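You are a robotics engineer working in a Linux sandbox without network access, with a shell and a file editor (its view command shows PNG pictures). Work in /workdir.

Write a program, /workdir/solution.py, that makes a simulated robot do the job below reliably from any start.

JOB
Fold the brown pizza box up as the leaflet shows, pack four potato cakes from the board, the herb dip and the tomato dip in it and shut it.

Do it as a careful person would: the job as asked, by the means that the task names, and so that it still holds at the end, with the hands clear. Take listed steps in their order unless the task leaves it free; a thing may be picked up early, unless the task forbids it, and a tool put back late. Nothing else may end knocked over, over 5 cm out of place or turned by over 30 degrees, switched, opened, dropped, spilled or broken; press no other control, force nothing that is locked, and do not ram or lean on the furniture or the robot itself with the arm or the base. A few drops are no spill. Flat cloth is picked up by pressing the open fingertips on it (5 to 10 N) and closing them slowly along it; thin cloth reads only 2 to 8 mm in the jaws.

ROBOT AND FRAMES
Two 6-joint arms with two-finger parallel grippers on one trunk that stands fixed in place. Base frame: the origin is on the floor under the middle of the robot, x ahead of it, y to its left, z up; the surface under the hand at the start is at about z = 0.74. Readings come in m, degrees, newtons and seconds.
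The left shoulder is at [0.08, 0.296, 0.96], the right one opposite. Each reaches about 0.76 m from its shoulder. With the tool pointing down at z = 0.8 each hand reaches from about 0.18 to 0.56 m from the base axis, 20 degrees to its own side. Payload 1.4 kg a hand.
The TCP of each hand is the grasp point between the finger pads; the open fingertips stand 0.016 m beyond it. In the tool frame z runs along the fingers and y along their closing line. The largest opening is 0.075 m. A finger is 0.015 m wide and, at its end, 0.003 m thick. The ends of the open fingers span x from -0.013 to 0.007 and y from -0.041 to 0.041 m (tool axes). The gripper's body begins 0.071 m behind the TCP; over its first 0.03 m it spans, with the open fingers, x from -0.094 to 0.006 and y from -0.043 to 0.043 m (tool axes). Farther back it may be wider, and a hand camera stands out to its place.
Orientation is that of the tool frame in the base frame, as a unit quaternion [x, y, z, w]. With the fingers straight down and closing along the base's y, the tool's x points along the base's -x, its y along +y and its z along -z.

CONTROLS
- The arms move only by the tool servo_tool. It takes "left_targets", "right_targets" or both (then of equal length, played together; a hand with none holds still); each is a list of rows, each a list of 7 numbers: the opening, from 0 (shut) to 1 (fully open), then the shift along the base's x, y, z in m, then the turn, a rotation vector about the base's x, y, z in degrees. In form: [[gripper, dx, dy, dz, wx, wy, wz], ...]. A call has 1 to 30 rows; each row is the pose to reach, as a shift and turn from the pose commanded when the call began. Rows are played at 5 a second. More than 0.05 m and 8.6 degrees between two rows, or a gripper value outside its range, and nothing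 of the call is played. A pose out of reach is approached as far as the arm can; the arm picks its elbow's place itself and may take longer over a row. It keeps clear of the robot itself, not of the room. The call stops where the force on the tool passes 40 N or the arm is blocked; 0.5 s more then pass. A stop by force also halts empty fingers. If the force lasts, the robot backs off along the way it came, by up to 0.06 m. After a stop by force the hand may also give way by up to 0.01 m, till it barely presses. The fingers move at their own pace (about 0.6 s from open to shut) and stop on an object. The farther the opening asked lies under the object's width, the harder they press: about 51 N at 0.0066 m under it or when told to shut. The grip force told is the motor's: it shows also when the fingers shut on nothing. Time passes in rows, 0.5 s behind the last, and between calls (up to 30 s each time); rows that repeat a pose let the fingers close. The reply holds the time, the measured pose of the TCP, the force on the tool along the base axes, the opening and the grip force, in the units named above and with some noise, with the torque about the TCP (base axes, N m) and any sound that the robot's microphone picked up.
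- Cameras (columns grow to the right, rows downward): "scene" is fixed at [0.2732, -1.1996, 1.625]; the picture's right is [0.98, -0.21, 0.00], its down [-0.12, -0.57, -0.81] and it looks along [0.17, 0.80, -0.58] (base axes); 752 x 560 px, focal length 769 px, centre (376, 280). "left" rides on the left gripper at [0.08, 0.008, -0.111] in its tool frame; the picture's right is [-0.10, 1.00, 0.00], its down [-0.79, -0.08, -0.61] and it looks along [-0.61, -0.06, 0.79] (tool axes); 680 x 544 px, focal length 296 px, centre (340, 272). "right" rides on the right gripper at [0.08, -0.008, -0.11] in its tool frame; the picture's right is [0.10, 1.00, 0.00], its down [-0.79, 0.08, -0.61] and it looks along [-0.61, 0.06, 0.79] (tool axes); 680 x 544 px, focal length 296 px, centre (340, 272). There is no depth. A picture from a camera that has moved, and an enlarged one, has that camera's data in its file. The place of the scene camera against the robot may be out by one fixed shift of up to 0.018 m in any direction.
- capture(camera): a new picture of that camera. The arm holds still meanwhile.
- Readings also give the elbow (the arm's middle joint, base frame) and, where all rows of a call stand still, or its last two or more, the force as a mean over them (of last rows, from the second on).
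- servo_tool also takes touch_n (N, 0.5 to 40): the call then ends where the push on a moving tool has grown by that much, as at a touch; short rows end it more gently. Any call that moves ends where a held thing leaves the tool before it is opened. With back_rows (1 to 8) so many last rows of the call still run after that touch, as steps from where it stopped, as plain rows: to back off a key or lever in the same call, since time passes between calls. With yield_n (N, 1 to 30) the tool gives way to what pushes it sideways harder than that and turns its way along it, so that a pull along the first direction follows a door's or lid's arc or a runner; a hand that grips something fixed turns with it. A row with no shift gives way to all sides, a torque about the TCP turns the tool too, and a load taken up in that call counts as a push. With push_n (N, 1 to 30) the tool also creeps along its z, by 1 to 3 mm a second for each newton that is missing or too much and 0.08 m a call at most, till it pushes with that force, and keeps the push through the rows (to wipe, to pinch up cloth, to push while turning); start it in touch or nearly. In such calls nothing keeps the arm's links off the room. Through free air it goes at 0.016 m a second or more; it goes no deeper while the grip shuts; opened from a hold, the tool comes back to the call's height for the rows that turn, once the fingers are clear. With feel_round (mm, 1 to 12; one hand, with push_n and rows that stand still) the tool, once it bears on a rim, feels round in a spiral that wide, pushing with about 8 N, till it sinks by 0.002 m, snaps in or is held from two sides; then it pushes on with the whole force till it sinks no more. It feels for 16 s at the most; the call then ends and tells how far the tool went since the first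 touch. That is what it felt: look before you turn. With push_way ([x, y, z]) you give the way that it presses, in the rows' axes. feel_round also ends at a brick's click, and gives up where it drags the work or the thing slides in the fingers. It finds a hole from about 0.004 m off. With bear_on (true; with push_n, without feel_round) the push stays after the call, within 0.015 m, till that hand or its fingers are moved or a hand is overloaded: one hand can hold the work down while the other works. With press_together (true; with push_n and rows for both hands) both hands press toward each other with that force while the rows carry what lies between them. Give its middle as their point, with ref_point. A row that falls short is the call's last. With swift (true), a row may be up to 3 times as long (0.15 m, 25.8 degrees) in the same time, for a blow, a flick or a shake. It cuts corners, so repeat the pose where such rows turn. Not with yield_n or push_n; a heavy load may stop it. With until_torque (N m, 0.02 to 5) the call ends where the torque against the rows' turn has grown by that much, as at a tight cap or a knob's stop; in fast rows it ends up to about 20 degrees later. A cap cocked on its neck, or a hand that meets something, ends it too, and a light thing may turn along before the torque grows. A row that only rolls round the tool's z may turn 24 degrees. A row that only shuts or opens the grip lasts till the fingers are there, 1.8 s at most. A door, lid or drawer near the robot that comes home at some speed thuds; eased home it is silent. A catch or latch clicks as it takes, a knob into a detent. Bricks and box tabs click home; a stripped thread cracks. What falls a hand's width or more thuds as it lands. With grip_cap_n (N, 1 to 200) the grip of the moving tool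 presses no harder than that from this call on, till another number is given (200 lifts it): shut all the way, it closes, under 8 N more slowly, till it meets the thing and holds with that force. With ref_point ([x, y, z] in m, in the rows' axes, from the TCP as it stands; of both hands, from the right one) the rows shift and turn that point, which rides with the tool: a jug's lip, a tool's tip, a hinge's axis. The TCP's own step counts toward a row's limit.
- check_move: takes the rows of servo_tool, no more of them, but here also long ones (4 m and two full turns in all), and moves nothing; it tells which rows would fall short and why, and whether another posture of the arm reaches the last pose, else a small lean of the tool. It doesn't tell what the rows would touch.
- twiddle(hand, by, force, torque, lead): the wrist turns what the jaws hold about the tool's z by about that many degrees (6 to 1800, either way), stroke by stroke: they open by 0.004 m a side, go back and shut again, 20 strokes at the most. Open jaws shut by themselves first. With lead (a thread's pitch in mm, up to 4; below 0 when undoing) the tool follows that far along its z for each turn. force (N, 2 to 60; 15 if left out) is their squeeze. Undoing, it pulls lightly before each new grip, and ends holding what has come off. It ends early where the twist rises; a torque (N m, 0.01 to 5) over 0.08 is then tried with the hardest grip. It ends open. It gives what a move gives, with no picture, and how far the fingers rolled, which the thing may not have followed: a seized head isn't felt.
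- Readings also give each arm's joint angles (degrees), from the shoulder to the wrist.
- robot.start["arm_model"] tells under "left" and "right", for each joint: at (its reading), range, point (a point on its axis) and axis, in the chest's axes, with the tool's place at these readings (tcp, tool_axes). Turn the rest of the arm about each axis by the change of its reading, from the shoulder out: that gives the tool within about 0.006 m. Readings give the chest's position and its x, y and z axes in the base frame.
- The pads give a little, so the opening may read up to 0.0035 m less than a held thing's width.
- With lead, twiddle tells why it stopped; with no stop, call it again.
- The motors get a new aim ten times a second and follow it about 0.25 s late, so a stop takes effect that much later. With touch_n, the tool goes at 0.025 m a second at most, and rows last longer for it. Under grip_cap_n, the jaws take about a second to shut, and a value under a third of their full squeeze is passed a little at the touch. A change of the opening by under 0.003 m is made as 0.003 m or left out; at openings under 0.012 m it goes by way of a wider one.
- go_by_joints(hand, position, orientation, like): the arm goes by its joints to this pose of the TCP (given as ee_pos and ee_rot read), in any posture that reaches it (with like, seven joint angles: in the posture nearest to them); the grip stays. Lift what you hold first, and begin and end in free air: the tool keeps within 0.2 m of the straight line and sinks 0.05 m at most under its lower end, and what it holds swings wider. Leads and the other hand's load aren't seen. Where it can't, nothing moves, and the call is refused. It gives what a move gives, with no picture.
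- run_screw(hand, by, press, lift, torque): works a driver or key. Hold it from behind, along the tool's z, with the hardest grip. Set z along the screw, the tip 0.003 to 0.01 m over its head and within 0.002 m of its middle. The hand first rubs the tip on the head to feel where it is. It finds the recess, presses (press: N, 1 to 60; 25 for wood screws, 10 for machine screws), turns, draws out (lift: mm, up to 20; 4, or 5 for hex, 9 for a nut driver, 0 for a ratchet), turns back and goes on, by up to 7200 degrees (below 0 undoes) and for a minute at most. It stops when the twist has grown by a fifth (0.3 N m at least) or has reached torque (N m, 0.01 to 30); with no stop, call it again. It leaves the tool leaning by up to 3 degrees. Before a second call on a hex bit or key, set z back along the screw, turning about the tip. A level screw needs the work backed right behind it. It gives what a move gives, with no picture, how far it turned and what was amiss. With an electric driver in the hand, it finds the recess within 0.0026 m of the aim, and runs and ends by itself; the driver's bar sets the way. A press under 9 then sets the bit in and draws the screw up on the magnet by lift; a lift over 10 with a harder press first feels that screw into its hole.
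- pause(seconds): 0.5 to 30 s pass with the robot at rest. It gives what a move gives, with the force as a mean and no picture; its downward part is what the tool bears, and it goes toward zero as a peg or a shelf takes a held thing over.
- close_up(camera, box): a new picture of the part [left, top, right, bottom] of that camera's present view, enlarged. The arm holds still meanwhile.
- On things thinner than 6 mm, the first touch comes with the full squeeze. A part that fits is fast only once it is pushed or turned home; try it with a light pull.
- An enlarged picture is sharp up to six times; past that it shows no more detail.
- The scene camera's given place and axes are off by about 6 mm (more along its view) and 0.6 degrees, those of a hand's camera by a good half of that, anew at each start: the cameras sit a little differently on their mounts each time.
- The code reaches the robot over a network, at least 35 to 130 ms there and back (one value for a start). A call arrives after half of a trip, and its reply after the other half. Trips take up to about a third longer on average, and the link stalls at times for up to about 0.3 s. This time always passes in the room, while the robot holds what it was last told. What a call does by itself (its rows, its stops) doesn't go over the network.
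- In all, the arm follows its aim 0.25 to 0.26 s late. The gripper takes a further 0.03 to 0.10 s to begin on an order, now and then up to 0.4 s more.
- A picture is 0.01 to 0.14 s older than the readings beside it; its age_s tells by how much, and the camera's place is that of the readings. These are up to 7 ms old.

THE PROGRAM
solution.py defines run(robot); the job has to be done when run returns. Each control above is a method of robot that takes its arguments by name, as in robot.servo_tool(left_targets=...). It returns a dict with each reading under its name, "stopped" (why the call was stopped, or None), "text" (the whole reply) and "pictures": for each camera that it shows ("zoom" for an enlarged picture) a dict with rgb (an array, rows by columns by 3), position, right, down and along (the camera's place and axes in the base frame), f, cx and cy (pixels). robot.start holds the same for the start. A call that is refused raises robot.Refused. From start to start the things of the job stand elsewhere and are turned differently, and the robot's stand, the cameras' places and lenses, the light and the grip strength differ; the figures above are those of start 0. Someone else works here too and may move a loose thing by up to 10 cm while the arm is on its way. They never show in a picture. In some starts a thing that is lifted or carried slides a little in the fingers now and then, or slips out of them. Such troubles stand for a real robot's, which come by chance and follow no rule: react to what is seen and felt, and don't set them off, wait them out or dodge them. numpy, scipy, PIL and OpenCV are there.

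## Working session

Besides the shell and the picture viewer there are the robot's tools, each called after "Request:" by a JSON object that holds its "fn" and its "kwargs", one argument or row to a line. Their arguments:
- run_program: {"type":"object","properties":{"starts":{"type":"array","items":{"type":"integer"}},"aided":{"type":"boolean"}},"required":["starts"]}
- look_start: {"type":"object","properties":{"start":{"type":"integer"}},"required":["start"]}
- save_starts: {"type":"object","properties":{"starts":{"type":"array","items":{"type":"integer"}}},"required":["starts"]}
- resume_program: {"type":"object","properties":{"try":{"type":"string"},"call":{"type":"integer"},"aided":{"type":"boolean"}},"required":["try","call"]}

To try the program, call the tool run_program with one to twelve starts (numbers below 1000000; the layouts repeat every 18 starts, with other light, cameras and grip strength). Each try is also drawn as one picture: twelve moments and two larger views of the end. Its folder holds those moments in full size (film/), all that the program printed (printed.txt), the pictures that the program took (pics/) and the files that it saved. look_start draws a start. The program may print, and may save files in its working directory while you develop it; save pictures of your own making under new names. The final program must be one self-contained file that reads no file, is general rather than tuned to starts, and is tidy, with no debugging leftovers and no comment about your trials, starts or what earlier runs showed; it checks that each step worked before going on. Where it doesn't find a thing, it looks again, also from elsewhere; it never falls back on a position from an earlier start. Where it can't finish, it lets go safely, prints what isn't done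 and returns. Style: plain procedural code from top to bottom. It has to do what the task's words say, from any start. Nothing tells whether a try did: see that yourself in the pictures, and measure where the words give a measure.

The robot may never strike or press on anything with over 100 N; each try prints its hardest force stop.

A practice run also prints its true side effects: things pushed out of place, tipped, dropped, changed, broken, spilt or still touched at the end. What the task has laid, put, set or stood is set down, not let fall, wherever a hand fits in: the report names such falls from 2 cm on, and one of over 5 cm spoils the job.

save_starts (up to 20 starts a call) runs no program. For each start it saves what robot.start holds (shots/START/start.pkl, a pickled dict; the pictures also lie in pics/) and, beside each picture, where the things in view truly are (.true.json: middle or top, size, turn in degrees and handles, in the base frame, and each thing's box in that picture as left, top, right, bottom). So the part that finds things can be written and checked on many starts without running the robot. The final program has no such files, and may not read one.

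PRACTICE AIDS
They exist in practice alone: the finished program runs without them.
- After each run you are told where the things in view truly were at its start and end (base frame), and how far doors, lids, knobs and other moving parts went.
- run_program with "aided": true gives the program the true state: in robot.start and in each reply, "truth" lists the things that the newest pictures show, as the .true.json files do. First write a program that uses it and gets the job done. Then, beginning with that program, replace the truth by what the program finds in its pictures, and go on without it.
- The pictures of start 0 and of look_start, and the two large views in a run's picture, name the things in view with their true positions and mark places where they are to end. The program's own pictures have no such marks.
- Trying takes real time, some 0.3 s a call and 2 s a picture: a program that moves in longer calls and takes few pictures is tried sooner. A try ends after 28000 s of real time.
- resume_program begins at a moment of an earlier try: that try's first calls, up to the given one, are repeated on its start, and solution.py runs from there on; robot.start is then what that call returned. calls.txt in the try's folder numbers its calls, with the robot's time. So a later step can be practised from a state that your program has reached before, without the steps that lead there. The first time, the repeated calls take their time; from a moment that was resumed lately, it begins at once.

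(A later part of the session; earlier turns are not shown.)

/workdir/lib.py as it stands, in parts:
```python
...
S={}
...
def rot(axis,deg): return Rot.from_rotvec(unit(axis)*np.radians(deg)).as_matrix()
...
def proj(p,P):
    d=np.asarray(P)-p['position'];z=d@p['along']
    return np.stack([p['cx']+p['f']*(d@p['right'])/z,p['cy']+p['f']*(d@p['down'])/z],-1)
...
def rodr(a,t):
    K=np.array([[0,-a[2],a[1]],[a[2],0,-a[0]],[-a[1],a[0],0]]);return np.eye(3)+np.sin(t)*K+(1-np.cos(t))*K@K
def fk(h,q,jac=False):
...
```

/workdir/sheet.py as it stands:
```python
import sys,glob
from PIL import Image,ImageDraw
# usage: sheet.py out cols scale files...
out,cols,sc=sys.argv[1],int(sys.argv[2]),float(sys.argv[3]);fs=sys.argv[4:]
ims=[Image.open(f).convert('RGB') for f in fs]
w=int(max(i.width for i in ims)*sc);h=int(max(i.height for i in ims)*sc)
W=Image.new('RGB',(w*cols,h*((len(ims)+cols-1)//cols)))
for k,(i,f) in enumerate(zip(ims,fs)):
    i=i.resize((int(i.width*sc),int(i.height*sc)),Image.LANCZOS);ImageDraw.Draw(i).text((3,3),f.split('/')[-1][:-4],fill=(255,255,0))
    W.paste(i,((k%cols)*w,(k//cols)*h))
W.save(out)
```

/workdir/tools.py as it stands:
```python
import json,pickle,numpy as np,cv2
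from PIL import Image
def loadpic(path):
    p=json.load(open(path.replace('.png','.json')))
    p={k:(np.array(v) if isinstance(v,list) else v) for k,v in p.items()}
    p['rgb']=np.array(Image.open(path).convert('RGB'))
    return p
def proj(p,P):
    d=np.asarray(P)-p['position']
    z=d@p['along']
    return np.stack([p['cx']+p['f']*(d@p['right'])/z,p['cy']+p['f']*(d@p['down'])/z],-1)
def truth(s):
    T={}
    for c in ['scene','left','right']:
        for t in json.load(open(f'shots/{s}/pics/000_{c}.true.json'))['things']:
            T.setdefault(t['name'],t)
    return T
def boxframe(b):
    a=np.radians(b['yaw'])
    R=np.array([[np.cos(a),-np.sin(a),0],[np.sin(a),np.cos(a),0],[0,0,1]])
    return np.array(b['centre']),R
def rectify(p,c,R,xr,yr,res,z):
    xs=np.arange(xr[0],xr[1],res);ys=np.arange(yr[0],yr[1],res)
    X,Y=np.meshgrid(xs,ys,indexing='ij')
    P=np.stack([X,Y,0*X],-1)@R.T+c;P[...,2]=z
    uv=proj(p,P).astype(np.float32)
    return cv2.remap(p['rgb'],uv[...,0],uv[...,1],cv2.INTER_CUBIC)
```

Request:
{"fn": "run_program", "kwargs": {
  "starts": [3,0],
  "aided": true
}}

```text
start 3: the program ran to its end; ended at 252 s after 132 calls; force stops 0; side effects: none; picture: runs/007_start3/film.png
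truly, at the start (base frame, m): brown pizza box middle [0.457, -0.194, 0.741], turned 170.0 degrees; potato cake middle [0.482, 0.121, 0.758], turned -156.0 degrees; brown pizza box inside top [0.457, -0.195, 0.743], turned 170.0 degrees; potato cake middle [0.421, 0.182, 0.758], turned 134.0 degrees; potato cake middle [0.485, 0.241, 0.758], turned -86.0 degrees; potato cake middle [0.546, 0.181, 0.758], turned -16.0 degrees; herb dip middle [0.55, 0.305, 0.761], turned -46.0 degrees; tomato dip middle [0.609, 0.243, 0.761], turned -46.0 degrees; brown pizza box right front ear middle [0.359, -0.047, 0.741], turned to -0.0 degrees (shut 90.0, open 0.0); brown pizza box right side middle [0.337, -0.173, 0.741], turned to 0.0 degrees (shut 90.0, open 0.0); brown pizza box front wall middle [0.479, -0.068, 0.741], turned to -0.0 degrees (shut 90.0, open 0.0); brown pizza box wall top middle [0.484, -0.04, 0.741], turned to -0.0 degrees (shut 90.0, open 0.0); board middle [0.516, 0.213, 0.744], turned -46.0 degrees; brown pizza box inner wall middle [0.489, -0.012, 0.741], turned to 0.0 degrees (shut 90.0, open 0.0); brown pizza box right back ear middle [0.315, -0.298, 0.741], turned to 0.0 degrees (shut 90.0, open 0.0); brown pizza box back wall middle [0.436, -0.319, 0.741], turned to -0.0 degrees (shut 90.0, open 0.0)
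truly, at the end (base frame, m): brown pizza box middle [0.457, -0.194, 0.741], turned 170.0 degrees; potato cake middle [0.482, 0.121, 0.758], turned -156.0 degrees; brown pizza box inside top [0.457, -0.195, 0.743], turned 170.0 degrees; potato cake middle [0.421, 0.182, 0.758], turned 134.0 degrees; potato cake middle [0.485, 0.241, 0.758], turned -86.0 degrees; potato cake middle [0.546, 0.181, 0.758], turned -16.0 degrees; herb dip middle [0.55, 0.305, 0.761], turned -46.0 degrees; tomato dip middle [0.609, 0.243, 0.761], turned -46.0 degrees; brown pizza box right front ear middle [0.359, -0.047, 0.741], turned to -0.0 degrees (shut 90.0, open 0.0); brown pizza box inner wall middle [0.489, -0.012, 0.741], turned to 0.0 degrees (shut 90.0, open 0.0); brown pizza box wall top middle [0.484, -0.04, 0.741], turned to -0.0 degrees (shut 90.0, open 0.0); brown pizza box front wall middle [0.479, -0.068, 0.741], turned to -0.0 degrees (shut 90.0, open 0.0); brown pizza box right side middle [0.337, -0.173, 0.741], turned to 0.0 degrees (shut 90.0, open 0.0); brown pizza box right lid wing middle [0.304, -0.424, 0.741], turned to 0.0 degrees (shut 90.0, open 0.0); board middle [0.516, 0.213, 0.744], turned -46.0 degrees; brown pizza box left front ear middle [0.599, -0.089, 0.741], turned to -0.0 degrees (shut 90.0, open 0.0)
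truly, parts that move: brown pizza box right front ear turns from 90 (shut) to 0 (open) degrees: -0 at the start, -0 to -0 on the way, -0 at the end; brown pizza box right side turns from 90 (shut) to 0 (open) degrees: 0 at the start, 0 to 0 on the way, 0 at the end; brown pizza box front wall turns from 90 (shut) to 0 (open) degrees: -0 at the start, -0 to -0 on the way, -0 at the end; brown pizza box wall top turns from 90 (shut) to 0 (open) degrees: -0 at the start, -0 to -0 on the way, -0 at the end; brown pizza box inner wall turns from 90 (shut) to 0 (open) degrees: 0 at the start, 0 to 0 on the way, 0 at the end; brown pizza box right back ear turns from 90 (shut) to 0 (open) degrees: 0 at the start, 0 to 0 on the way, 0 at the end; brown pizza box back wall turns from 90 (shut) to 0 (open) degrees: -0 at the start, -0 to -0 on the way, -0 at the end; brown pizza box left front ear turns from 90 (shut) to 0 (open) degrees: -0 at the start, -0 to -0 on the way, -0 at the end
right [-0.1  -0.06  0.15 -0.11 -0.14 -0.29] [-0.4 -0.3 -0.3]
right [-0.47  0.44  0.22  0.19  0.64 -0.2 ] [-2.6 -4.2 -5.5]
right [ 0.02 -0.36  0.5  -0.1  -0.12  0.07] [-1.9  0.6 -0.3]
left [-0.08 -0.05  0.25 -0.21 -0.35 -0.23] [-0.4  0.2 -1.2]
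left [ 0.    0.02  0.37  0.02 -0.25 -0.13] [-1.5  1.  -2.5]
left [-0.09 -0.16  0.24 -0.07 -0.18 -0.04] [0.  0.4 0.5]

start 0: the program ran to its end; ended at 245 s after 132 calls; force stops 0; side effects: none; picture: runs/007_start0/film.png
truly, at the start (base frame, m): brown pizza box middle [0.413, -0.176, 0.741], turned -142.0 degrees; potato cake middle [0.521, 0.133, 0.758], turned -109.0 degrees; brown pizza box inside top [0.414, -0.177, 0.743], turned -142.0 degrees; potato cake middle [0.547, 0.215, 0.758], turned -39.0 degrees; potato cake middle [0.464, 0.244, 0.758], turned 101.0 degrees; potato cake middle [0.439, 0.162, 0.758], turned 31.0 degrees; herb dip middle [0.353, 0.19, 0.761], turned 71.0 degrees; tomato dip middle [0.381, 0.272, 0.761], turned 71.0 degrees; brown pizza box front wall middle [0.335, -0.076, 0.741], turned to -0.0 degrees (shut 90.0, open 0.0); brown pizza box wall top middle [0.317, -0.053, 0.741], turned to -0.0 degrees (shut 90.0, open 0.0); brown pizza box inner wall middle [0.299, -0.031, 0.741], turned to 0.0 degrees (shut 90.0, open 0.0); brown pizza box right front ear middle [0.239, -0.151, 0.741], turned to -0.0 degrees (shut 90.0, open 0.0); board middle [0.45, 0.202, 0.744], turned 71.0 degrees; brown pizza box right side middle [0.317, -0.251, 0.741], turned to 0.0 degrees (shut 90.0, open 0.0); brown pizza box left front ear middle [0.43, 0.0, 0.741], turned to -0.0 degrees (shut 90.0, open 0.0); brown pizza box left side middle [0.509, -0.1, 0.741], turned to 0.0 degrees (shut 90.0, open 0.0)
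truly, at the end (base frame, m): brown pizza box middle [0.413, -0.176, 0.741], turned -142.0 degrees; potato cake middle [0.521, 0.133, 0.758], turned -109.0 degrees; brown pizza box inside top [0.414, -0.177, 0.743], turned -142.0 degrees; potato cake middle [0.547, 0.215, 0.758], turned -39.0 degrees; potato cake middle [0.464, 0.244, 0.758], turned 101.0 degrees; potato cake middle [0.439, 0.162, 0.758], turned 31.0 degrees; herb dip middle [0.353, 0.19, 0.761], turned 71.0 degrees; tomato dip middle [0.381, 0.272, 0.761], turned 71.0 degrees; brown pizza box front wall middle [0.335, -0.076, 0.741], turned to -0.0 degrees (shut 90.0, open 0.0); brown pizza box wall top middle [0.317, -0.053, 0.741], turned to -0.0 degrees (shut 90.0, open 0.0); brown pizza box inner wall middle [0.299, -0.031, 0.741], turned to 0.0 degrees (shut 90.0, open 0.0); brown pizza box right front ear middle [0.239, -0.151, 0.741], turned to -0.0 degrees (shut 90.0, open 0.0); brown pizza box left front ear middle [0.43, 0.0, 0.741], turned to -0.0 degrees (shut 90.0, open 0.0); brown pizza box right side middle [0.317, -0.251, 0.741], turned to 0.0 degrees (shut 90.0, open 0.0); brown pizza box left side middle [0.509, -0.1, 0.741], turned to 0.0 degrees (shut 90.0, open 0.0); brown pizza box back wall middle [0.492, -0.276, 0.741], turned to -0.0 degrees (shut 90.0, open 0.0)
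truly, parts that move: brown pizza box front wall turns from 90 (shut) to 0 (open) degrees: -0 at the start, -0 to -0 on the way, -0 at the end; brown pizza box wall top turns from 90 (shut) to 0 (open) degrees: -0 at the start, -0 to -0 on the way, -0 at the end; brown pizza box inner wall turns from 90 (shut) to 0 (open) degrees: 0 at the start, 0 to 0 on the way, 0 at the end; brown pizza box right front ear turns from 90 (shut) to 0 (open) degrees: -0 at the start, -0 to -0 on the way, -0 at the end; brown pizza box right side turns from 90 (shut) to 0 (open) degrees: 0 at the start, 0 to 0 on the way, 0 at the end; brown pizza box left front ear turns from 90 (shut) to 0 (open) degrees: -0 at the start, -0 to -0 on the way, -0 at the end; brown pizza box left side turns from 90 (shut) to 0 (open) degrees: 0 at the start, 0 to 0 on the way, 0 at the end; brown pizza box back wall turns from 90 (shut) to 0 (open) degrees: -0 at the start, -0 to -0 on the way, -0 at the end
right [-0.07 -0.27  0.45 -0.22  0.28 -0.28] [-1.  -1.5 -0.5]
right [-0.27  0.44 -0.36  0.17  0.81  0.11] [ 0.3 -4.3 -2.7]
right [-0.08  0.05 -0.03  0.4  -0.21  0.49] [-1.9  0.2 -0.6]
left [ 0.03  0.15 -0.02 -0.1  -0.29 -0.13] [-0.4 -1.  -1.4]
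left [ 0.07 -0.01  0.31  0.04  0.03 -0.04] [-1.3  1.1 -1.2]
left [-0.2  -0.45 -0.2   0.82 -0.28  0.22] [0.3 2.1 3.6]
```

```bash
cd /workdir; cat > vis.py <<'EOF'
import numpy as np, cv2
from scipy.spatial.transform import Rotation as Rot
from scipy.ndimage import map_coordinates
from lib import rodr,unit,rot
def mirror(half): return half+[(-x,y) for x,y in half[::-1]]
def flip(o): return [(-x,y) for x,y in o[::-1]]
SIDE=[(.0965,-.0985),(.1476,-.0985),(.1476,.0995),(.0965,.0995)]
EARF=[(.100,-.1585),(.136,-.1585),(.146,-.139),(.146,-.098),(.100,-.098)]
EARB=[(x,-y) for x,y in EARF[::-1]]
WING=[(.092,.161),(.1003,.1627),(.108,.168),(.120,.182),(.135,.208),(.135,.324),(.092,.341)]
PANELS={
 'base':(None,(0,0),(0,0),mirror([(.0965,-.1015),(.0965,.1015)])),
 'rs':('base',(.0965,0),(1,0),SIDE),'ls':('base',(-.0965,0),(-1,0),flip(SIDE)),
 'rfe':('rs',(0,-.0982),(0,-1),EARF),'lfe':('ls',(0,-.0982),(0,-1),flip(EARF)),
 'rbe':('rs',(0,.0982),(0,1),EARB),'lbe':('ls',(0,.0982),(0,1),flip(EARB)),
 'fw':('base',(0,-.1015),(0,-1),mirror([(.098,-.1525),(.098,-.1015)])),
 'wt':('fw',(0,-.1525),(0,-1),mirror([(.0945,-.1594),(.0945,-.1525)])),
 'iw':('wt',(0,-.1594),(0,-1),mirror([(.0915,-.2096),(.0945,-.1594)])),
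 'bw':('base',(0,.1015),(0,1),mirror([(.0965,.1015),(.0965,.155)])),
 'lid':('bw',(0,.155),(0,1),mirror([(.092,.155),(.092,.347)])),
 'rw':('lid',(.092,0),(1,0),WING),'lw':('lid',(-.092,0),(-1,0),flip(WING)),
 'flap':('lid',(0,.347),(0,1),mirror([(.087,.347),(.075,.390)])),
}
NAMES=list(PANELS);HALF=.0015
def frames(ang):
    F={'base':(np.eye(3),np.array([0,0,HALF]))}
    for n,(par,piv,out,_) in PANELS.items():
        if par:
            Q=rodr(np.array([out[1],-out[0],0.]),np.radians(ang.get(n,0)));p=np.array([*piv,0.]);R,t=F[par]
            F[n]=(R@Q,t+R@(p-Q@p))
    return F
def samples(step=.005):
    out=[]
    for i,(n,(_,_,_,o)) in enumerate(PANELS.items()):
        o=np.array(o)
        for a,b in zip(o,np.roll(o,-1,0)):
            L=np.linalg.norm(b-a);t=(b-a)/L;k=int((L-.004)/step)+1
            if L<.008: continue
            for s in (np.arange(k)-(k-1)/2)*step+L/2:
                if n=='iw' and abs(t[0])>.9 and a[1]<-.2 and .032<abs((a+t*s)[0])<.074: continue
                out.append([i,*(a+t*s),0,*t,0,t[1],-t[0],0])
    out=np.array(out);return out[:,0].astype(int),out[:,1:4],out[:,4:7],out[:,7:10]
SI,SP,ST,SN=samples()
def camof(p): return np.column_stack([p['right'],p['down'],p['along']]),np.array(p['position'])
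def pix(p,Pc): return np.stack([p['cx']+p['f']*Pc[...,0]/Pc[...,2],p['cy']+p['f']*Pc[...,1]/Pc[...,2]],-1)
def incam(F,Rcb,tcb):
    R=np.array([Rcb@F[n][0] for n in NAMES]);t=np.array([Rcb@F[n][1]+tcb for n in NAMES]);return R,t
def silhouette(p,R,t):
    m=np.zeros(p['rgb'].shape[:2],np.uint8)
    for i,n in enumerate(NAMES):
        V=np.array([(x,y,z) for x,y in PANELS[n][3] for z in(-HALF,HALF)])@R[i].T+t[i]
        V[:,2]=np.maximum(V[:,2],.02)
        cv2.fillConvexPoly(m,cv2.convexHull(np.round((pix(p,V)-.5)*16).astype(np.int32)),1,shift=4)
    return m
def prep(p):
    if 'warm' not in p:
        a=cv2.GaussianBlur(p['rgb'].astype(np.float32),(0,0),.8)
        p['warm']=a[...,0]-a[...,2];p['lum']=a.sum(-1)/3;p['tint']=p['warm']/(3*p['lum']+30)
    return p
def at(img,uv): return map_coordinates(img,[uv[...,1]-.5,uv[...,0]-.5],order=1,mode='nearest')
def edges(p,R,t,reach,hide=None):
    prep(p);H,W=p['lum'].shape
    C=np.einsum('nij,nj->ni',R[SI],SP)+t[SI];Z=R[SI][:,:,2];T=np.einsum('nij,nj->ni',R[SI],ST);N=np.einsum('nij,nj->ni',R[SI],SN)
    face=-np.sign((Z*C).sum(1))*HALF
    C=C+Z*face[:,None];ok=C[:,2]>.04;C[~ok,2]=1
    uv=pix(p,C);d=pix(p,C+T*1e-4)-uv;d/=np.linalg.norm(d,axis=1,keepdims=True)
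    n=np.stack([d[:,1],-d[:,0]],1);n*=np.sign(((pix(p,C+N*1e-4)-uv)*n).sum(1))[:,None]
    sil=silhouette(p,R,t);mm=p['f']/C[:,2]*1e-3
    for k in(2+2.5*mm,3+5*mm): ok&=at(sil,uv+n*k[:,None])==0
    ok&=(uv>6).all(1)&(uv[:,0]<W-6)&(uv[:,1]<H-6)
    if hide is not None: ok&=at(hide,uv)==0
    i=np.nonzero(ok)[0];s=np.arange(-reach-4,reach+4.1,.5)
    Q=uv[i,None]+n[i,None]*s[None,:,None]
    w=at(p['warm'],Q);ti=at(p['tint'],Q);lu=at(p['lum'],Q)
    g=w[:,6:-10]-w[:,10:-6]
    good=(ti[:,:-16]>.075)&(ti[:,16:]<.075)&(ti[:,:-16]-ti[:,16:]>.04)&(lu[:,16:]>.42*lu[:,:-16])
    sc=np.where(good,g,0)/(1+(s[8:-8]/reach)**2)
    sc[:,[0,-1]]=0
    k=sc.argmax(1);r=np.arange(len(i));k=np.clip(k,1,g.shape[1]-2)
    a,b,c=g[r,k-1],g[r,k],g[r,k+1]
    off=s[8:-8][k]+.5*np.clip(.5*(a-c)/np.minimum(a-2*b+c,-1e-6),-1,1)
    keep=sc[r,k]>6
    j=i[keep]
    return dict(i=j,P=SP[j]+np.outer(face[j],[0,0,1]),n=n[j],uv=uv[j]+n[j]*off[keep,None],tried=len(i))
def resid(p,R,t,e):
    k=SI[e['i']];return ((pix(p,np.einsum('nij,nj->ni',R[k],e['P'])+t[k])-e['uv'])*e['n']).sum(1)
def draw(p,R,t,e=None,sc=1):
    im=cv2.resize(p['rgb'],None,fx=sc,fy=sc,interpolation=cv2.INTER_CUBIC)
    for i,n in enumerate(NAMES):
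        V=np.array([(x,y,HALF) for x,y in PANELS[n][3]])@R[i].T+t[i]
        if V[:,2].min()>.02: cv2.polylines(im,[np.round((pix(p,V)*sc-.5)*16).astype(np.int32)],True,(0,0,255),1,cv2.LINE_AA,4)
    if e is not None:
        for u in e['uv']: cv2.circle(im,tuple(np.round((u*sc-.5)*16).astype(int)),16,(255,0,0),-1,cv2.LINE_AA,4)
    return im
EOF
cat > a3.py <<'EOF'
from vis import *
import pickle,sys
from scipy.optimize import least_squares
from PIL import Image
np.set_printoptions(precision=2,suppress=True,linewidth=200)
def fitcam(p,c,B):
    Rc,pc=camof(p);F=frames({})
    def rel(x):
        R=Rot.from_rotvec(x[:3]).as_matrix()@Rc;return R.T@B,R.T@(c-pc-x[3:])
    x=np.zeros(6)
    for reach,ts in((40,.002),(30,.003),(20,.005),(12,.01),(8,.02),(4,.1),(3,.1)):
        e=edges(p,*incam(F,*rel(x)),reach)
        if len(e['i'])<30: return None
        s=least_squares(lambda x:np.r_[resid(p,*incam(F,*rel(x)),e),x[3:]/ts],x,loss='cauchy',f_scale=max(.5,reach/5));x=s.x
    r=resid(p,*incam(F,*rel(x)),e)
    return x,e,r,incam(F,*rel(x)),s.jac
if __name__=='__main__':
  for s in (3,0):
    log,am,TR=pickle.load(open(f'runs/007_start{s}/log.pkl','rb'))
    b=TR['brown pizza box'];c=np.array([*b['centre'][:2],.74]);B=rot([0,0,1],b['yaw'])
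    ims=[]
    for k,l in enumerate(log):
        o=fitcam(l['pic'],c,B)
        if o is None: print(k,'none');continue
        x,e,r,Rt,J=o;l.update(x=x,e=e,res=r,J=J)
        if s==3 and (k<8 or 29<k<38):print(k,l['h'],np.degrees(x[:3]),x[3:]*1000,len(r),e['tried'],np.median(abs(r)).round(2))
        if k in(0,1,2,31,34,35): ims.append(cv2.resize(draw(l['pic'],*Rt,e),(680,544)))
        for key in('warm','lum','tint'): l['pic'].pop(key)
    pickle.dump((log,am,TR),open(f'cal{s}.pkl','wb'))
    if s==3: Image.fromarray(np.vstack([np.hstack(ims[:3]),np.hstack(ims[3:6])])).save('v/s.png')
EOF
time python3 a3.py
```

```text
0 right [ 2.71  0.   -0.01] [ 8.76 -7.99 20.95] 58 242 0.15
1 none
2 right [-0.44 -0.63  0.61] [-4.13  5.75 -8.65] 32 263 0.06
3 none
4 none
5 none
6 none
7 right [ 4.35 -2.67 -0.43] [-10.92 -22.7   -4.61] 48 319 0.24
8 none
10 none
11 none
13 none
15 none
16 none
17 none
18 none
19 none
24 none
25 none
26 none
27 none
28 none
30 scene [0.44 0.48 0.  ] [ 6.13  1.05 -3.64] 199 283 0.14
31 scene [0.72 0.34 0.04] [ 3.75 -5.26 -5.89] 96 147 0.13
32 scene [ 0.12  0.2  -0.12] [ 1.78  5.88 -3.25] 140 178 0.19
33 left [-0.46 -1.1   0.32] [-7.06  1.92  0.96] 245 321 0.23
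34 left [-0.5  -1.05 -0.15] [-8.91 -0.4   2.37] 199 324 0.13
35 left [ 0.   -1.41  0.12] [-2.94 -4.15 -1.26] 116 157 0.11
36 left [-0.24 -0.98 -0.03] [-7.37 -0.74  4.75] 187 323 0.15
37 left [ 0.2  -0.28  0.32] [-3.38  2.12  3.33] 171 322 0.25Traceback (most recent call last):
  File "/workdir/a3.py", line 30, in <module>
    if s==3: Image.fromarray(np.vstack([np.hstack(ims[:3]),np.hstack(ims[3:6])])).save('v/s.png')
                             ~~~~~~~~~^^^^^^^^^^^^^^^^^^^^^^^^^^^^^^^^^^^^^^^^^^
    return _nx.concatenate(arrs, 0, dtype=dtype, casting=casting)
           ~~~~~~~~~~~~~~~^^^^^^^^^^^^^^^^^^^^^^^^^^^^^^^^^^^^^^^
ValueError: all the input array dimensions except for the concatenation axis must match exactly, but along dimension 1, the array at index 0 has size 2040 and the array at index 1 has size 1360

real	0m3.824s
user	0m3.419s
sys	0m0.500s
```

View /workdir/v/s.png

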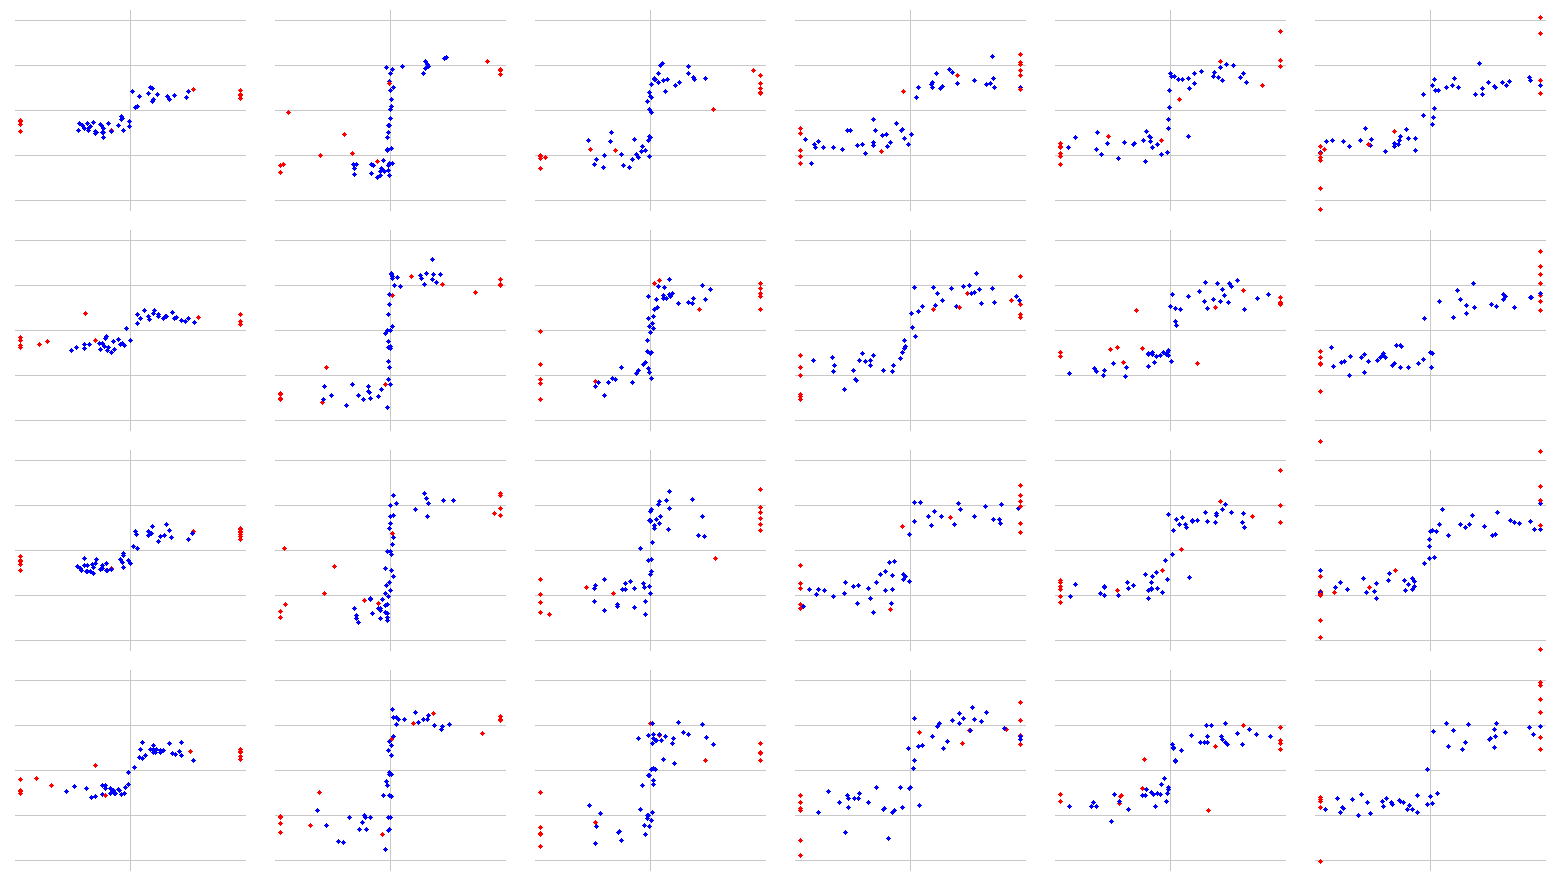

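```bash
cd /workdir; python3 - <<'EOF'
from tools import *
np.set_printoptions(precision=3,suppress=True)
W=[]
for s in range(18):
    c,B=boxframe(truth(s)['brown pizza box']);o=f'{s:2d}'
    for cam in('scene','left','right'):
        p=loadpic(f'shots/{s}/pics/000_{cam}.png')
        r=rectify(p,c,B,(-0.25,0.2),(-0.25,0.45),0.004,0.743).reshape(-1,3).astype(np.float32);r=r[r.sum(1)>240]
        if len(r)<500: o+=' -'*20;continue
        t=(r[:,0]-r[:,2])/(r.sum(1)+30)
        a=np.median(r[t>np.percentile(t,85)],0);b=np.median(r[t<np.percentile(t,30)],0)
        o+=f' | {a.astype(int)} {(a[0]-a[2])/(a.sum()+30):.3f} {b.astype(int)} {(b[0]-b[2])/(b.sum()+30):.3f}'
    print(o)
EOF
python3 sheet.py v/s.png 4 0.55 $(ls runs/007_start3/pics/*right.png | sed -n 2,5p) $(ls runs/007_start3/pics/*left.png | sed -n 2,5p)
```

```text
 0 | [189 159 120] 0.139 [139 143 148] -0.020 | [184 150 113] 0.149 [150 153 159] -0.018 | [216 182 143] 0.128 [179 185 196] -0.029
 1 | [195 159 118] 0.153 [140 140 141] -0.002 | [237 190 137] 0.168 [175 166 157] 0.034 | [194 172 135] 0.111 [128 138 146] -0.041
 2 | [197 161 121] 0.149 [133 134 139] -0.014 | [191 182 150] 0.074 [131 153 170] -0.081 | [193 165 127] 0.128 [132 139 145] -0.029
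 3 | [186 159 125] 0.122 [129 135 146] -0.039 | [206 173 138] 0.124 [133 138 148] -0.033 | [208 197 167] 0.068 [138 161 182] -0.086
 4 | [177 154 117] 0.126 [131 140 144] -0.029 | [211 179 135] 0.137 [151 157 159] -0.016 | [196 170 130] 0.125 [135 144 148] -0.028
 5 | [209 169 126] 0.155 [138 137 138] 0.000 | [233 188 128] 0.181 [169 169 173] -0.007 | [212 174 131] 0.148 [142 143 146] -0.009
 6 | [197 172 137] 0.112 [127 137 145] -0.041 | [226 159 123] 0.191 [187 199 217] -0.047 | [238 215 177] 0.092 [160 174 191] -0.056
 7 | [190 164 125] 0.128 [137 145 150] -0.028 | [203 176 136] 0.123 [144 153 159] -0.031 | [196 164 126] 0.136 [137 140 144] -0.016
 8 | [182 159 127] 0.110 [124 135 148] -0.055 | [202 181 149] 0.094 [143 157 173] -0.060 | [228 192 156] 0.119 [157 162 176] -0.036
 9 | [204 169 128] 0.143 [142 146 149] -0.015 | [188 165 132] 0.109 [144 154 162] -0.037 | [208 175 132] 0.139 [150 156 159] -0.018
10 | [212 171 127] 0.157 [147 145 145] 0.004 | [126 116 101] 0.066 [166 167 169] -0.006 | [200 164 122] 0.151 [134 134 134] 0.000
11 | [189 161 123] 0.131 [141 147 151] -0.021 | [230 174 102] 0.239 [196 198 201] -0.008 | [225 197 153] 0.119 [161 172 180] -0.035
12 | [201 170 125] 0.144 [136 141 142] -0.013 | [209 167 120] 0.169 [145 143 138] 0.015 | [184 159 117] 0.137 [124 132 133] -0.021
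13 | [227 188 144] 0.141 [162 164 170] -0.015 | [230 195 151] 0.130 [167 166 169] -0.004 | [218 184 142] 0.132 [149 154 158] -0.018
14 | [216 174 130] 0.156 [150 148 150] 0.000 | [217 187 145] 0.124 [151 158 165] -0.028 | [213 178 137] 0.136 [146 148 152] -0.013
15 | [215 174 122] 0.172 [146 144 138] 0.017 | [238 193 138] 0.167 [159 156 150] 0.018 | [225 183 130] 0.167 [161 159 152] 0.018
16 | [198 159 120] 0.154 [136 134 138] -0.005 | [166 143 111] 0.122 [143 152 164] -0.043 | [153 130 100] 0.128 [136 144 154] -0.039
17 | [208 170 126] 0.154 [143 144 146] -0.006 | [212 186 149] 0.109 [143 155 164] -0.043 | [211 174 133] 0.142 [140 141 145] -0.011
```

View /workdir/v/s.png

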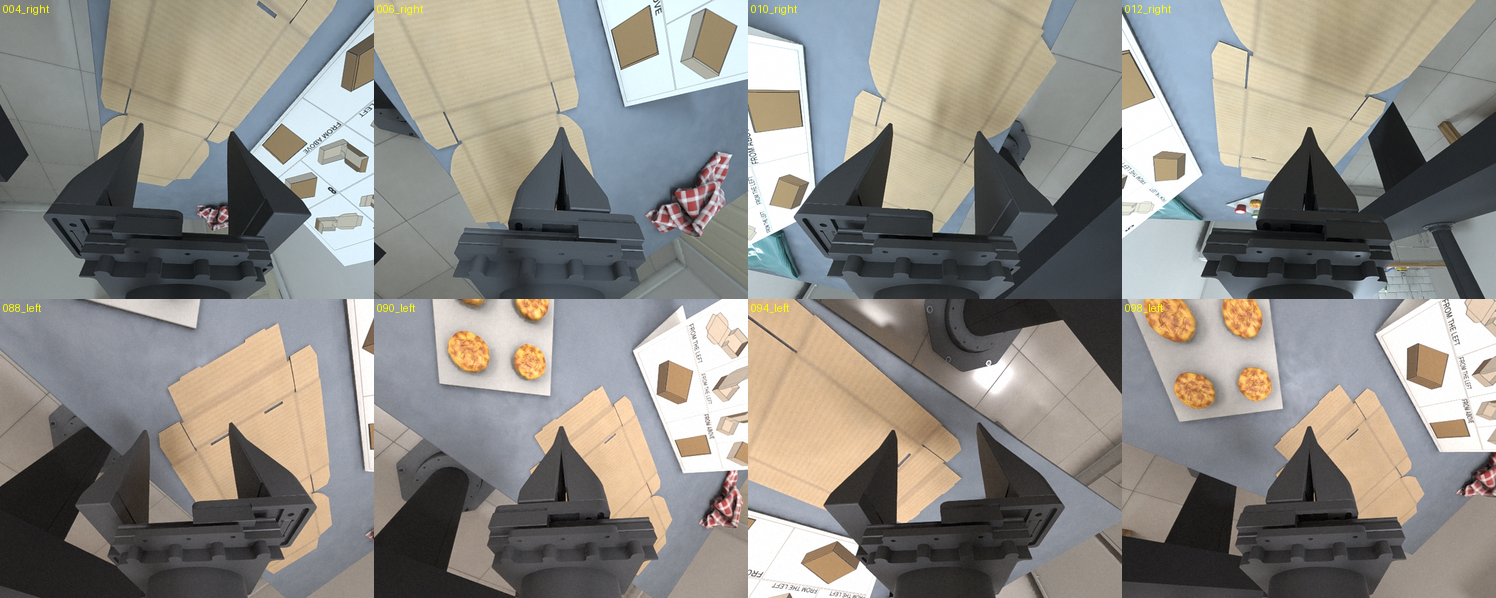

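```bash
cd /workdir; python3 - <<'EOF'
s=open('vis.py').read()
s=s.replace('''def prep(p):
    if 'warm' not in p:
        a=cv2.GaussianBlur(p['rgb'].astype(np.float32),(0,0),.8)
''','''def balance(p,sil):
    a=p['rgb'][sil>0].astype(float);a=a[(a.sum(1)>300)&(a.max(1)<250)]
    if len(a)<200: return np.ones(3)
    t=(a[:,0]-a[:,2])/a.sum(1);m=np.median(a[abs(t-np.percentile(t,80))<.02],0)
    g=np.array([200,168,128])/m;return g/g.mean()
def prep(p,sil):
    if 'warm' not in p:
        a=cv2.GaussianBlur(p['rgb'].astype(np.float32),(0,0),.8)*balance(p,sil).astype(np.float32)
''').replace("prep(p);H,W","sil=silhouette(p,R,t);prep(p,sil);H,W").replace("sil=silhouette(p,R,t);mm","mm").replace(".075)&(ti[:,16:]<.075)",".09)&(ti[:,16:]<.09)")
open('vis.py','w').write(s)
EOF
python3 a3.py
```

```text
0 right [ 0.96 -0.87  0.57] [-3.32 -8.99 -0.66] 206 240 0.09
1 right [-0.06 -1.3   0.3 ] [-6.82 -8.78 -3.2 ] 161 217 0.15
2 right [ 0.75 -0.86 -0.01] [-3.3  -1.68 -4.65] 154 265 0.12
3 right [ 0.16 -2.06  0.21] [-5.12  1.79 -1.42] 185 232 0.14
4 right [ 0.53 -1.32  0.51] [-2.89  0.12 -4.6 ] 204 260 0.14
5 right [ 0.74 -1.12  0.02] [ 1.3  -0.74 -6.39] 118 184 0.11
6 right [ 1.1  -0.99 -0.26] [-5.89 -2.39 -8.32] 129 229 0.17
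7 right [ 1.06 -1.58  0.19] [-5.12 -2.67 -9.7 ] 185 287 0.15
30 scene [0.45 0.48 0.  ] [ 6.18  0.72 -3.68] 199 284 0.15
31 scene [0.73 0.34 0.04] [ 3.77 -5.43 -5.93] 96 147 0.13
32 scene [ 0.09  0.13 -0.14] [ 0.65  6.2  -3.51] 141 178 0.25
33 left [-0.46 -1.1   0.32] [-7.08  1.96  0.97] 245 321 0.23
34 left [-0.5  -1.05 -0.15] [-8.96 -0.28  2.41] 200 324 0.13
35 left [-0.01 -1.43  0.12] [-3.06 -4.04 -1.31] 115 156 0.11
36 left [-0.25 -1.01 -0.03] [-7.52 -0.56  4.66] 188 322 0.15
37 left [ 0.2  -0.28  0.32] [-3.37  2.17  3.3 ] 171 322 0.25
```

View /workdir/v/s.png

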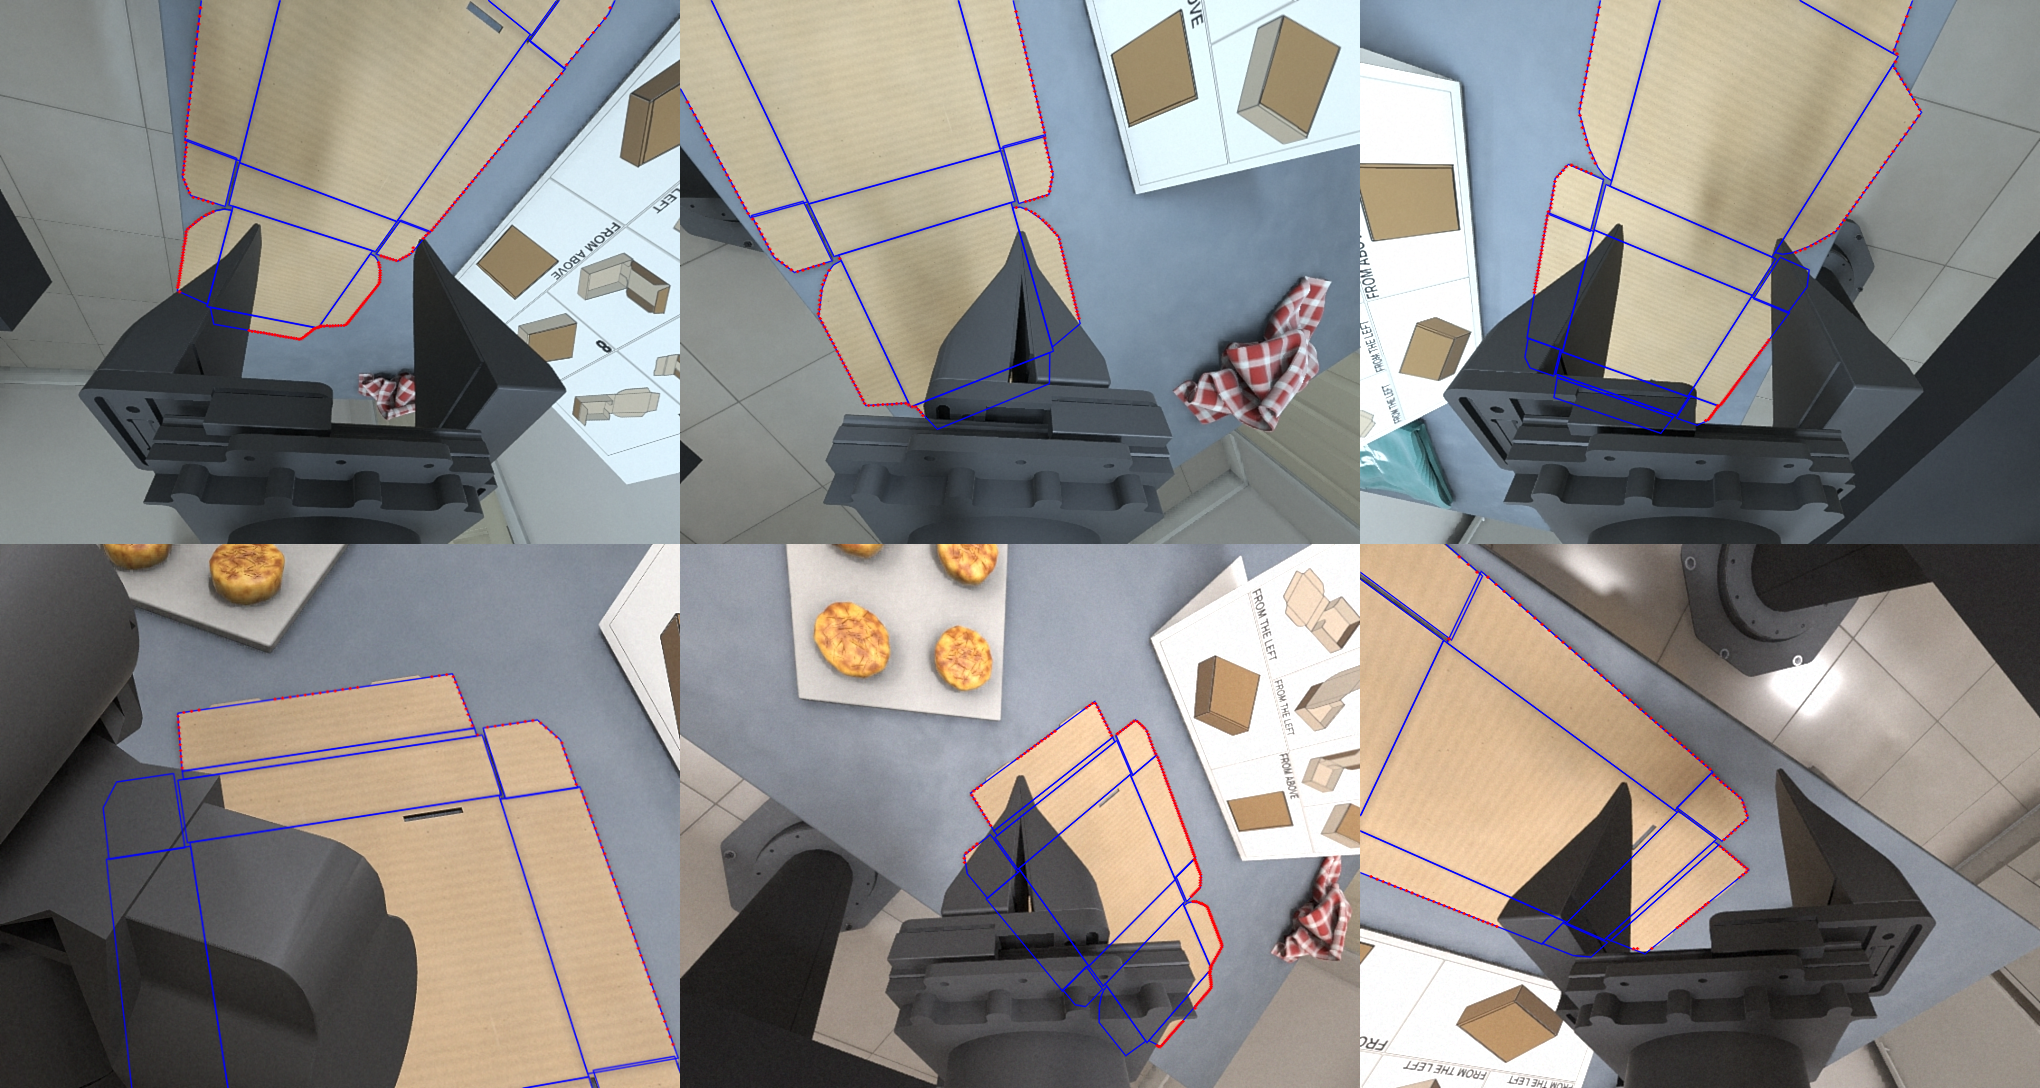

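```bash
cd /workdir; cat > a4.py <<'EOF'
from lib import *
from vis import camof
import pickle,sys
from scipy.optimize import least_squares
np.set_printoptions(precision=2,suppress=True,linewidth=200)
def grav(h,q):
    p,R,J,pt=fk(h,q,True);ax=J[3:].T
    M=[(1,1.47,(pt[1]+pt[2])/2),(2,.98,(pt[2]+pt[3])/2),(3,.47,(pt[3]+pt[4])/2),(4,.4,pt[5]),(5,.7,p+R@[-.04,0,-.09])]
    return np.array([sum(ax[j]@np.cross(c-pt[j],[0,0,-9.81*m]) for k,m,c in M if k>=j) for j in range(6)])
for s in (3,0):
  log,am,TR_=pickle.load(open(f'cal{s}.pkl','rb'))
  class Rb: start={'arm_model':am}
  S.clear();S['robot']=Rb
  c=np.array([*TR_['brown pizza box']['centre'][:2],.74])
  L=[l for l in log if l['h']!='scene' and 'x' in l and len(l['res'])>100 and np.median(abs(l['res']))<.4]
  for l in L:
    l['G']=grav(l['h'],l['qm']);Rc,pc=camof(l['pic']);p,R=fk(l['h'],l['qm']);l['m']=(R.T@Rc,R.T@(pc-p))
    l['true']=(Rot.from_rotvec(l['x'][:3]).as_matrix()@Rc,pc+l['x'][3:])
  for feats in ([],['g'],['s'],['g','s'],['g','sg'],['g','sin']):
    n=12+6*len(feats)+(6 if 'sin' in feats else 0)
    def res(x,raw=False):
        out=[];Q=rot([0,0,1],x[-1]);t=np.r_[x[-3:-1],0]/1000
        for l in L:
            y=x[:n] if l['h']=='left' else x[n:2*n];dq=y[:6].copy()
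            for k,f in enumerate(feats):
                dq+=y[12+6*k:18+6*k]*{'g':l['G'],'s':l['s'],'sg':np.tanh(l['G']/.1),'sin':np.sin(np.radians(l['qm']))}[f]
            if 'sin' in feats: dq+=y[-6:]*np.cos(np.radians(l['qm']))
            p,R=fk(l['h'],l['qm']+dq);Rc=R@Rot.from_rotvec(np.radians(y[6:9])).as_matrix()@l['m'][0];pc=p+R@(l['m'][1]+y[9:12]/1000)
            Rt=Q@l['true'][0];pt=c+t+Q@(l['true'][1]-c)
            w=Rot.from_matrix(Rc@Rt.T).as_rotvec();d=pc-pt
            out.append(np.r_[np.degrees(w),(d+np.cross(w,p-pc))*1000] if raw else np.r_[np.degrees(w)/.15,(d+np.cross(w,p-pc))*1000/.7])
        return np.array(out) if raw else np.r_[np.ravel(out),x/5]
    r=least_squares(res,np.zeros(2*n+3),loss='soft_l1');o=res(r.x,True)
    print(s,feats,len(L),'rms',o.std(0))
    if feats in([],['g','s']):
        for y in(r.x[:n],r.x[n:2*n]): print('    ',*y.reshape(-1,6))
EOF
time python3 a4.py
```

```text
3 [] 58 rms [0.22 0.31 0.23 1.08 1.15 1.28]
     [-0.29 -0.27  1.12 -1.48  0.53  0.62] [-0.27 -0.03  0.52  0.02 -0.32 -5.29]
     [-0.2   0.02  0.15 -1.31 -0.73 -0.38] [ 0.02 -0.04 -0.32 -4.76 -0.22  2.35]
3 ['g'] 58 rms [0.2  0.25 0.22 1.01 1.07 1.14]
3 ['s'] 58 rms [0.19 0.28 0.14 0.85 0.88 1.15]
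3 ['g', 's'] 58 rms [0.18 0.26 0.14 0.83 0.83 1.03]
     [-0.35 -0.94  1.71 -1.34  0.5   0.54] [-0.29  0.06  0.48 -0.22 -0.89 -4.44] [ 0.    0.07 -0.19  0.43  0.53 -5.51] [-0.16 -0.06 -0.06 -0.1  -0.1  -0.08]
     [-0.27 -0.2  -0.86 -0.89 -0.67 -0.29] [ 0.05  0.05 -0.45 -4.89 -0.26  4.2 ] [-0.    0.03  0.1   0.38  0.31  1.49] [-0.1  -0.04  0.01 -0.11 -0.11 -0.17]
3 ['g', 'sg'] 58 rms [0.18 0.25 0.22 0.98 1.11 1.15]
3 ['g', 'sin'] 58 rms [0.19 0.24 0.17 1.04 1.07 0.97]
0 [] 58 rms [0.28 1.32 0.64 7.29 1.39 2.91]
     [-0.42  0.21  0.03  1.19  1.13  1.71] [ 0.33  0.17  1.42  0.73  3.62 -1.34]
     [ 0.84 -0.31  0.59 -1.23  0.13 -3.47] [ 0.01 -0.2  -0.95  6.39 -2.86 -7.47]
0 ['g'] 58 rms [0.29 1.29 0.63 7.31 1.29 2.8 ]
0 ['s'] 58 rms [0.26 1.3  0.59 7.33 1.12 2.81]
0 ['g', 's'] 58 rms [0.25 1.29 0.58 7.32 1.08 2.77]
     [-0.42 -0.48  0.84  0.99  1.08  1.31] [ 0.3   0.32  0.94  0.49  2.78 -0.67] [ -0.     0.06  -0.17   0.74   0.56 -13.46] [-0.15 -0.02 -0.02 -0.01 -0.12 -0.11]
     [ 0.79 -0.69  0.05 -1.    0.23 -3.64] [-0.07 -0.22 -0.83  6.14 -2.49 -6.39] [ 0.    0.04  0.05  0.44 -0.44  2.13] [-0.13 -0.07 -0.02 -0.1  -0.2  -0.1 ]
0 ['g', 'sg'] 58 rms [0.29 1.29 0.63 7.29 1.24 2.79]
0 ['g', 'sin'] 58 rms [0.28 1.29 0.61 7.2  1.21 2.71]
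real	2m4.491s
user	2m23.812s
sys	0m0.124s
```

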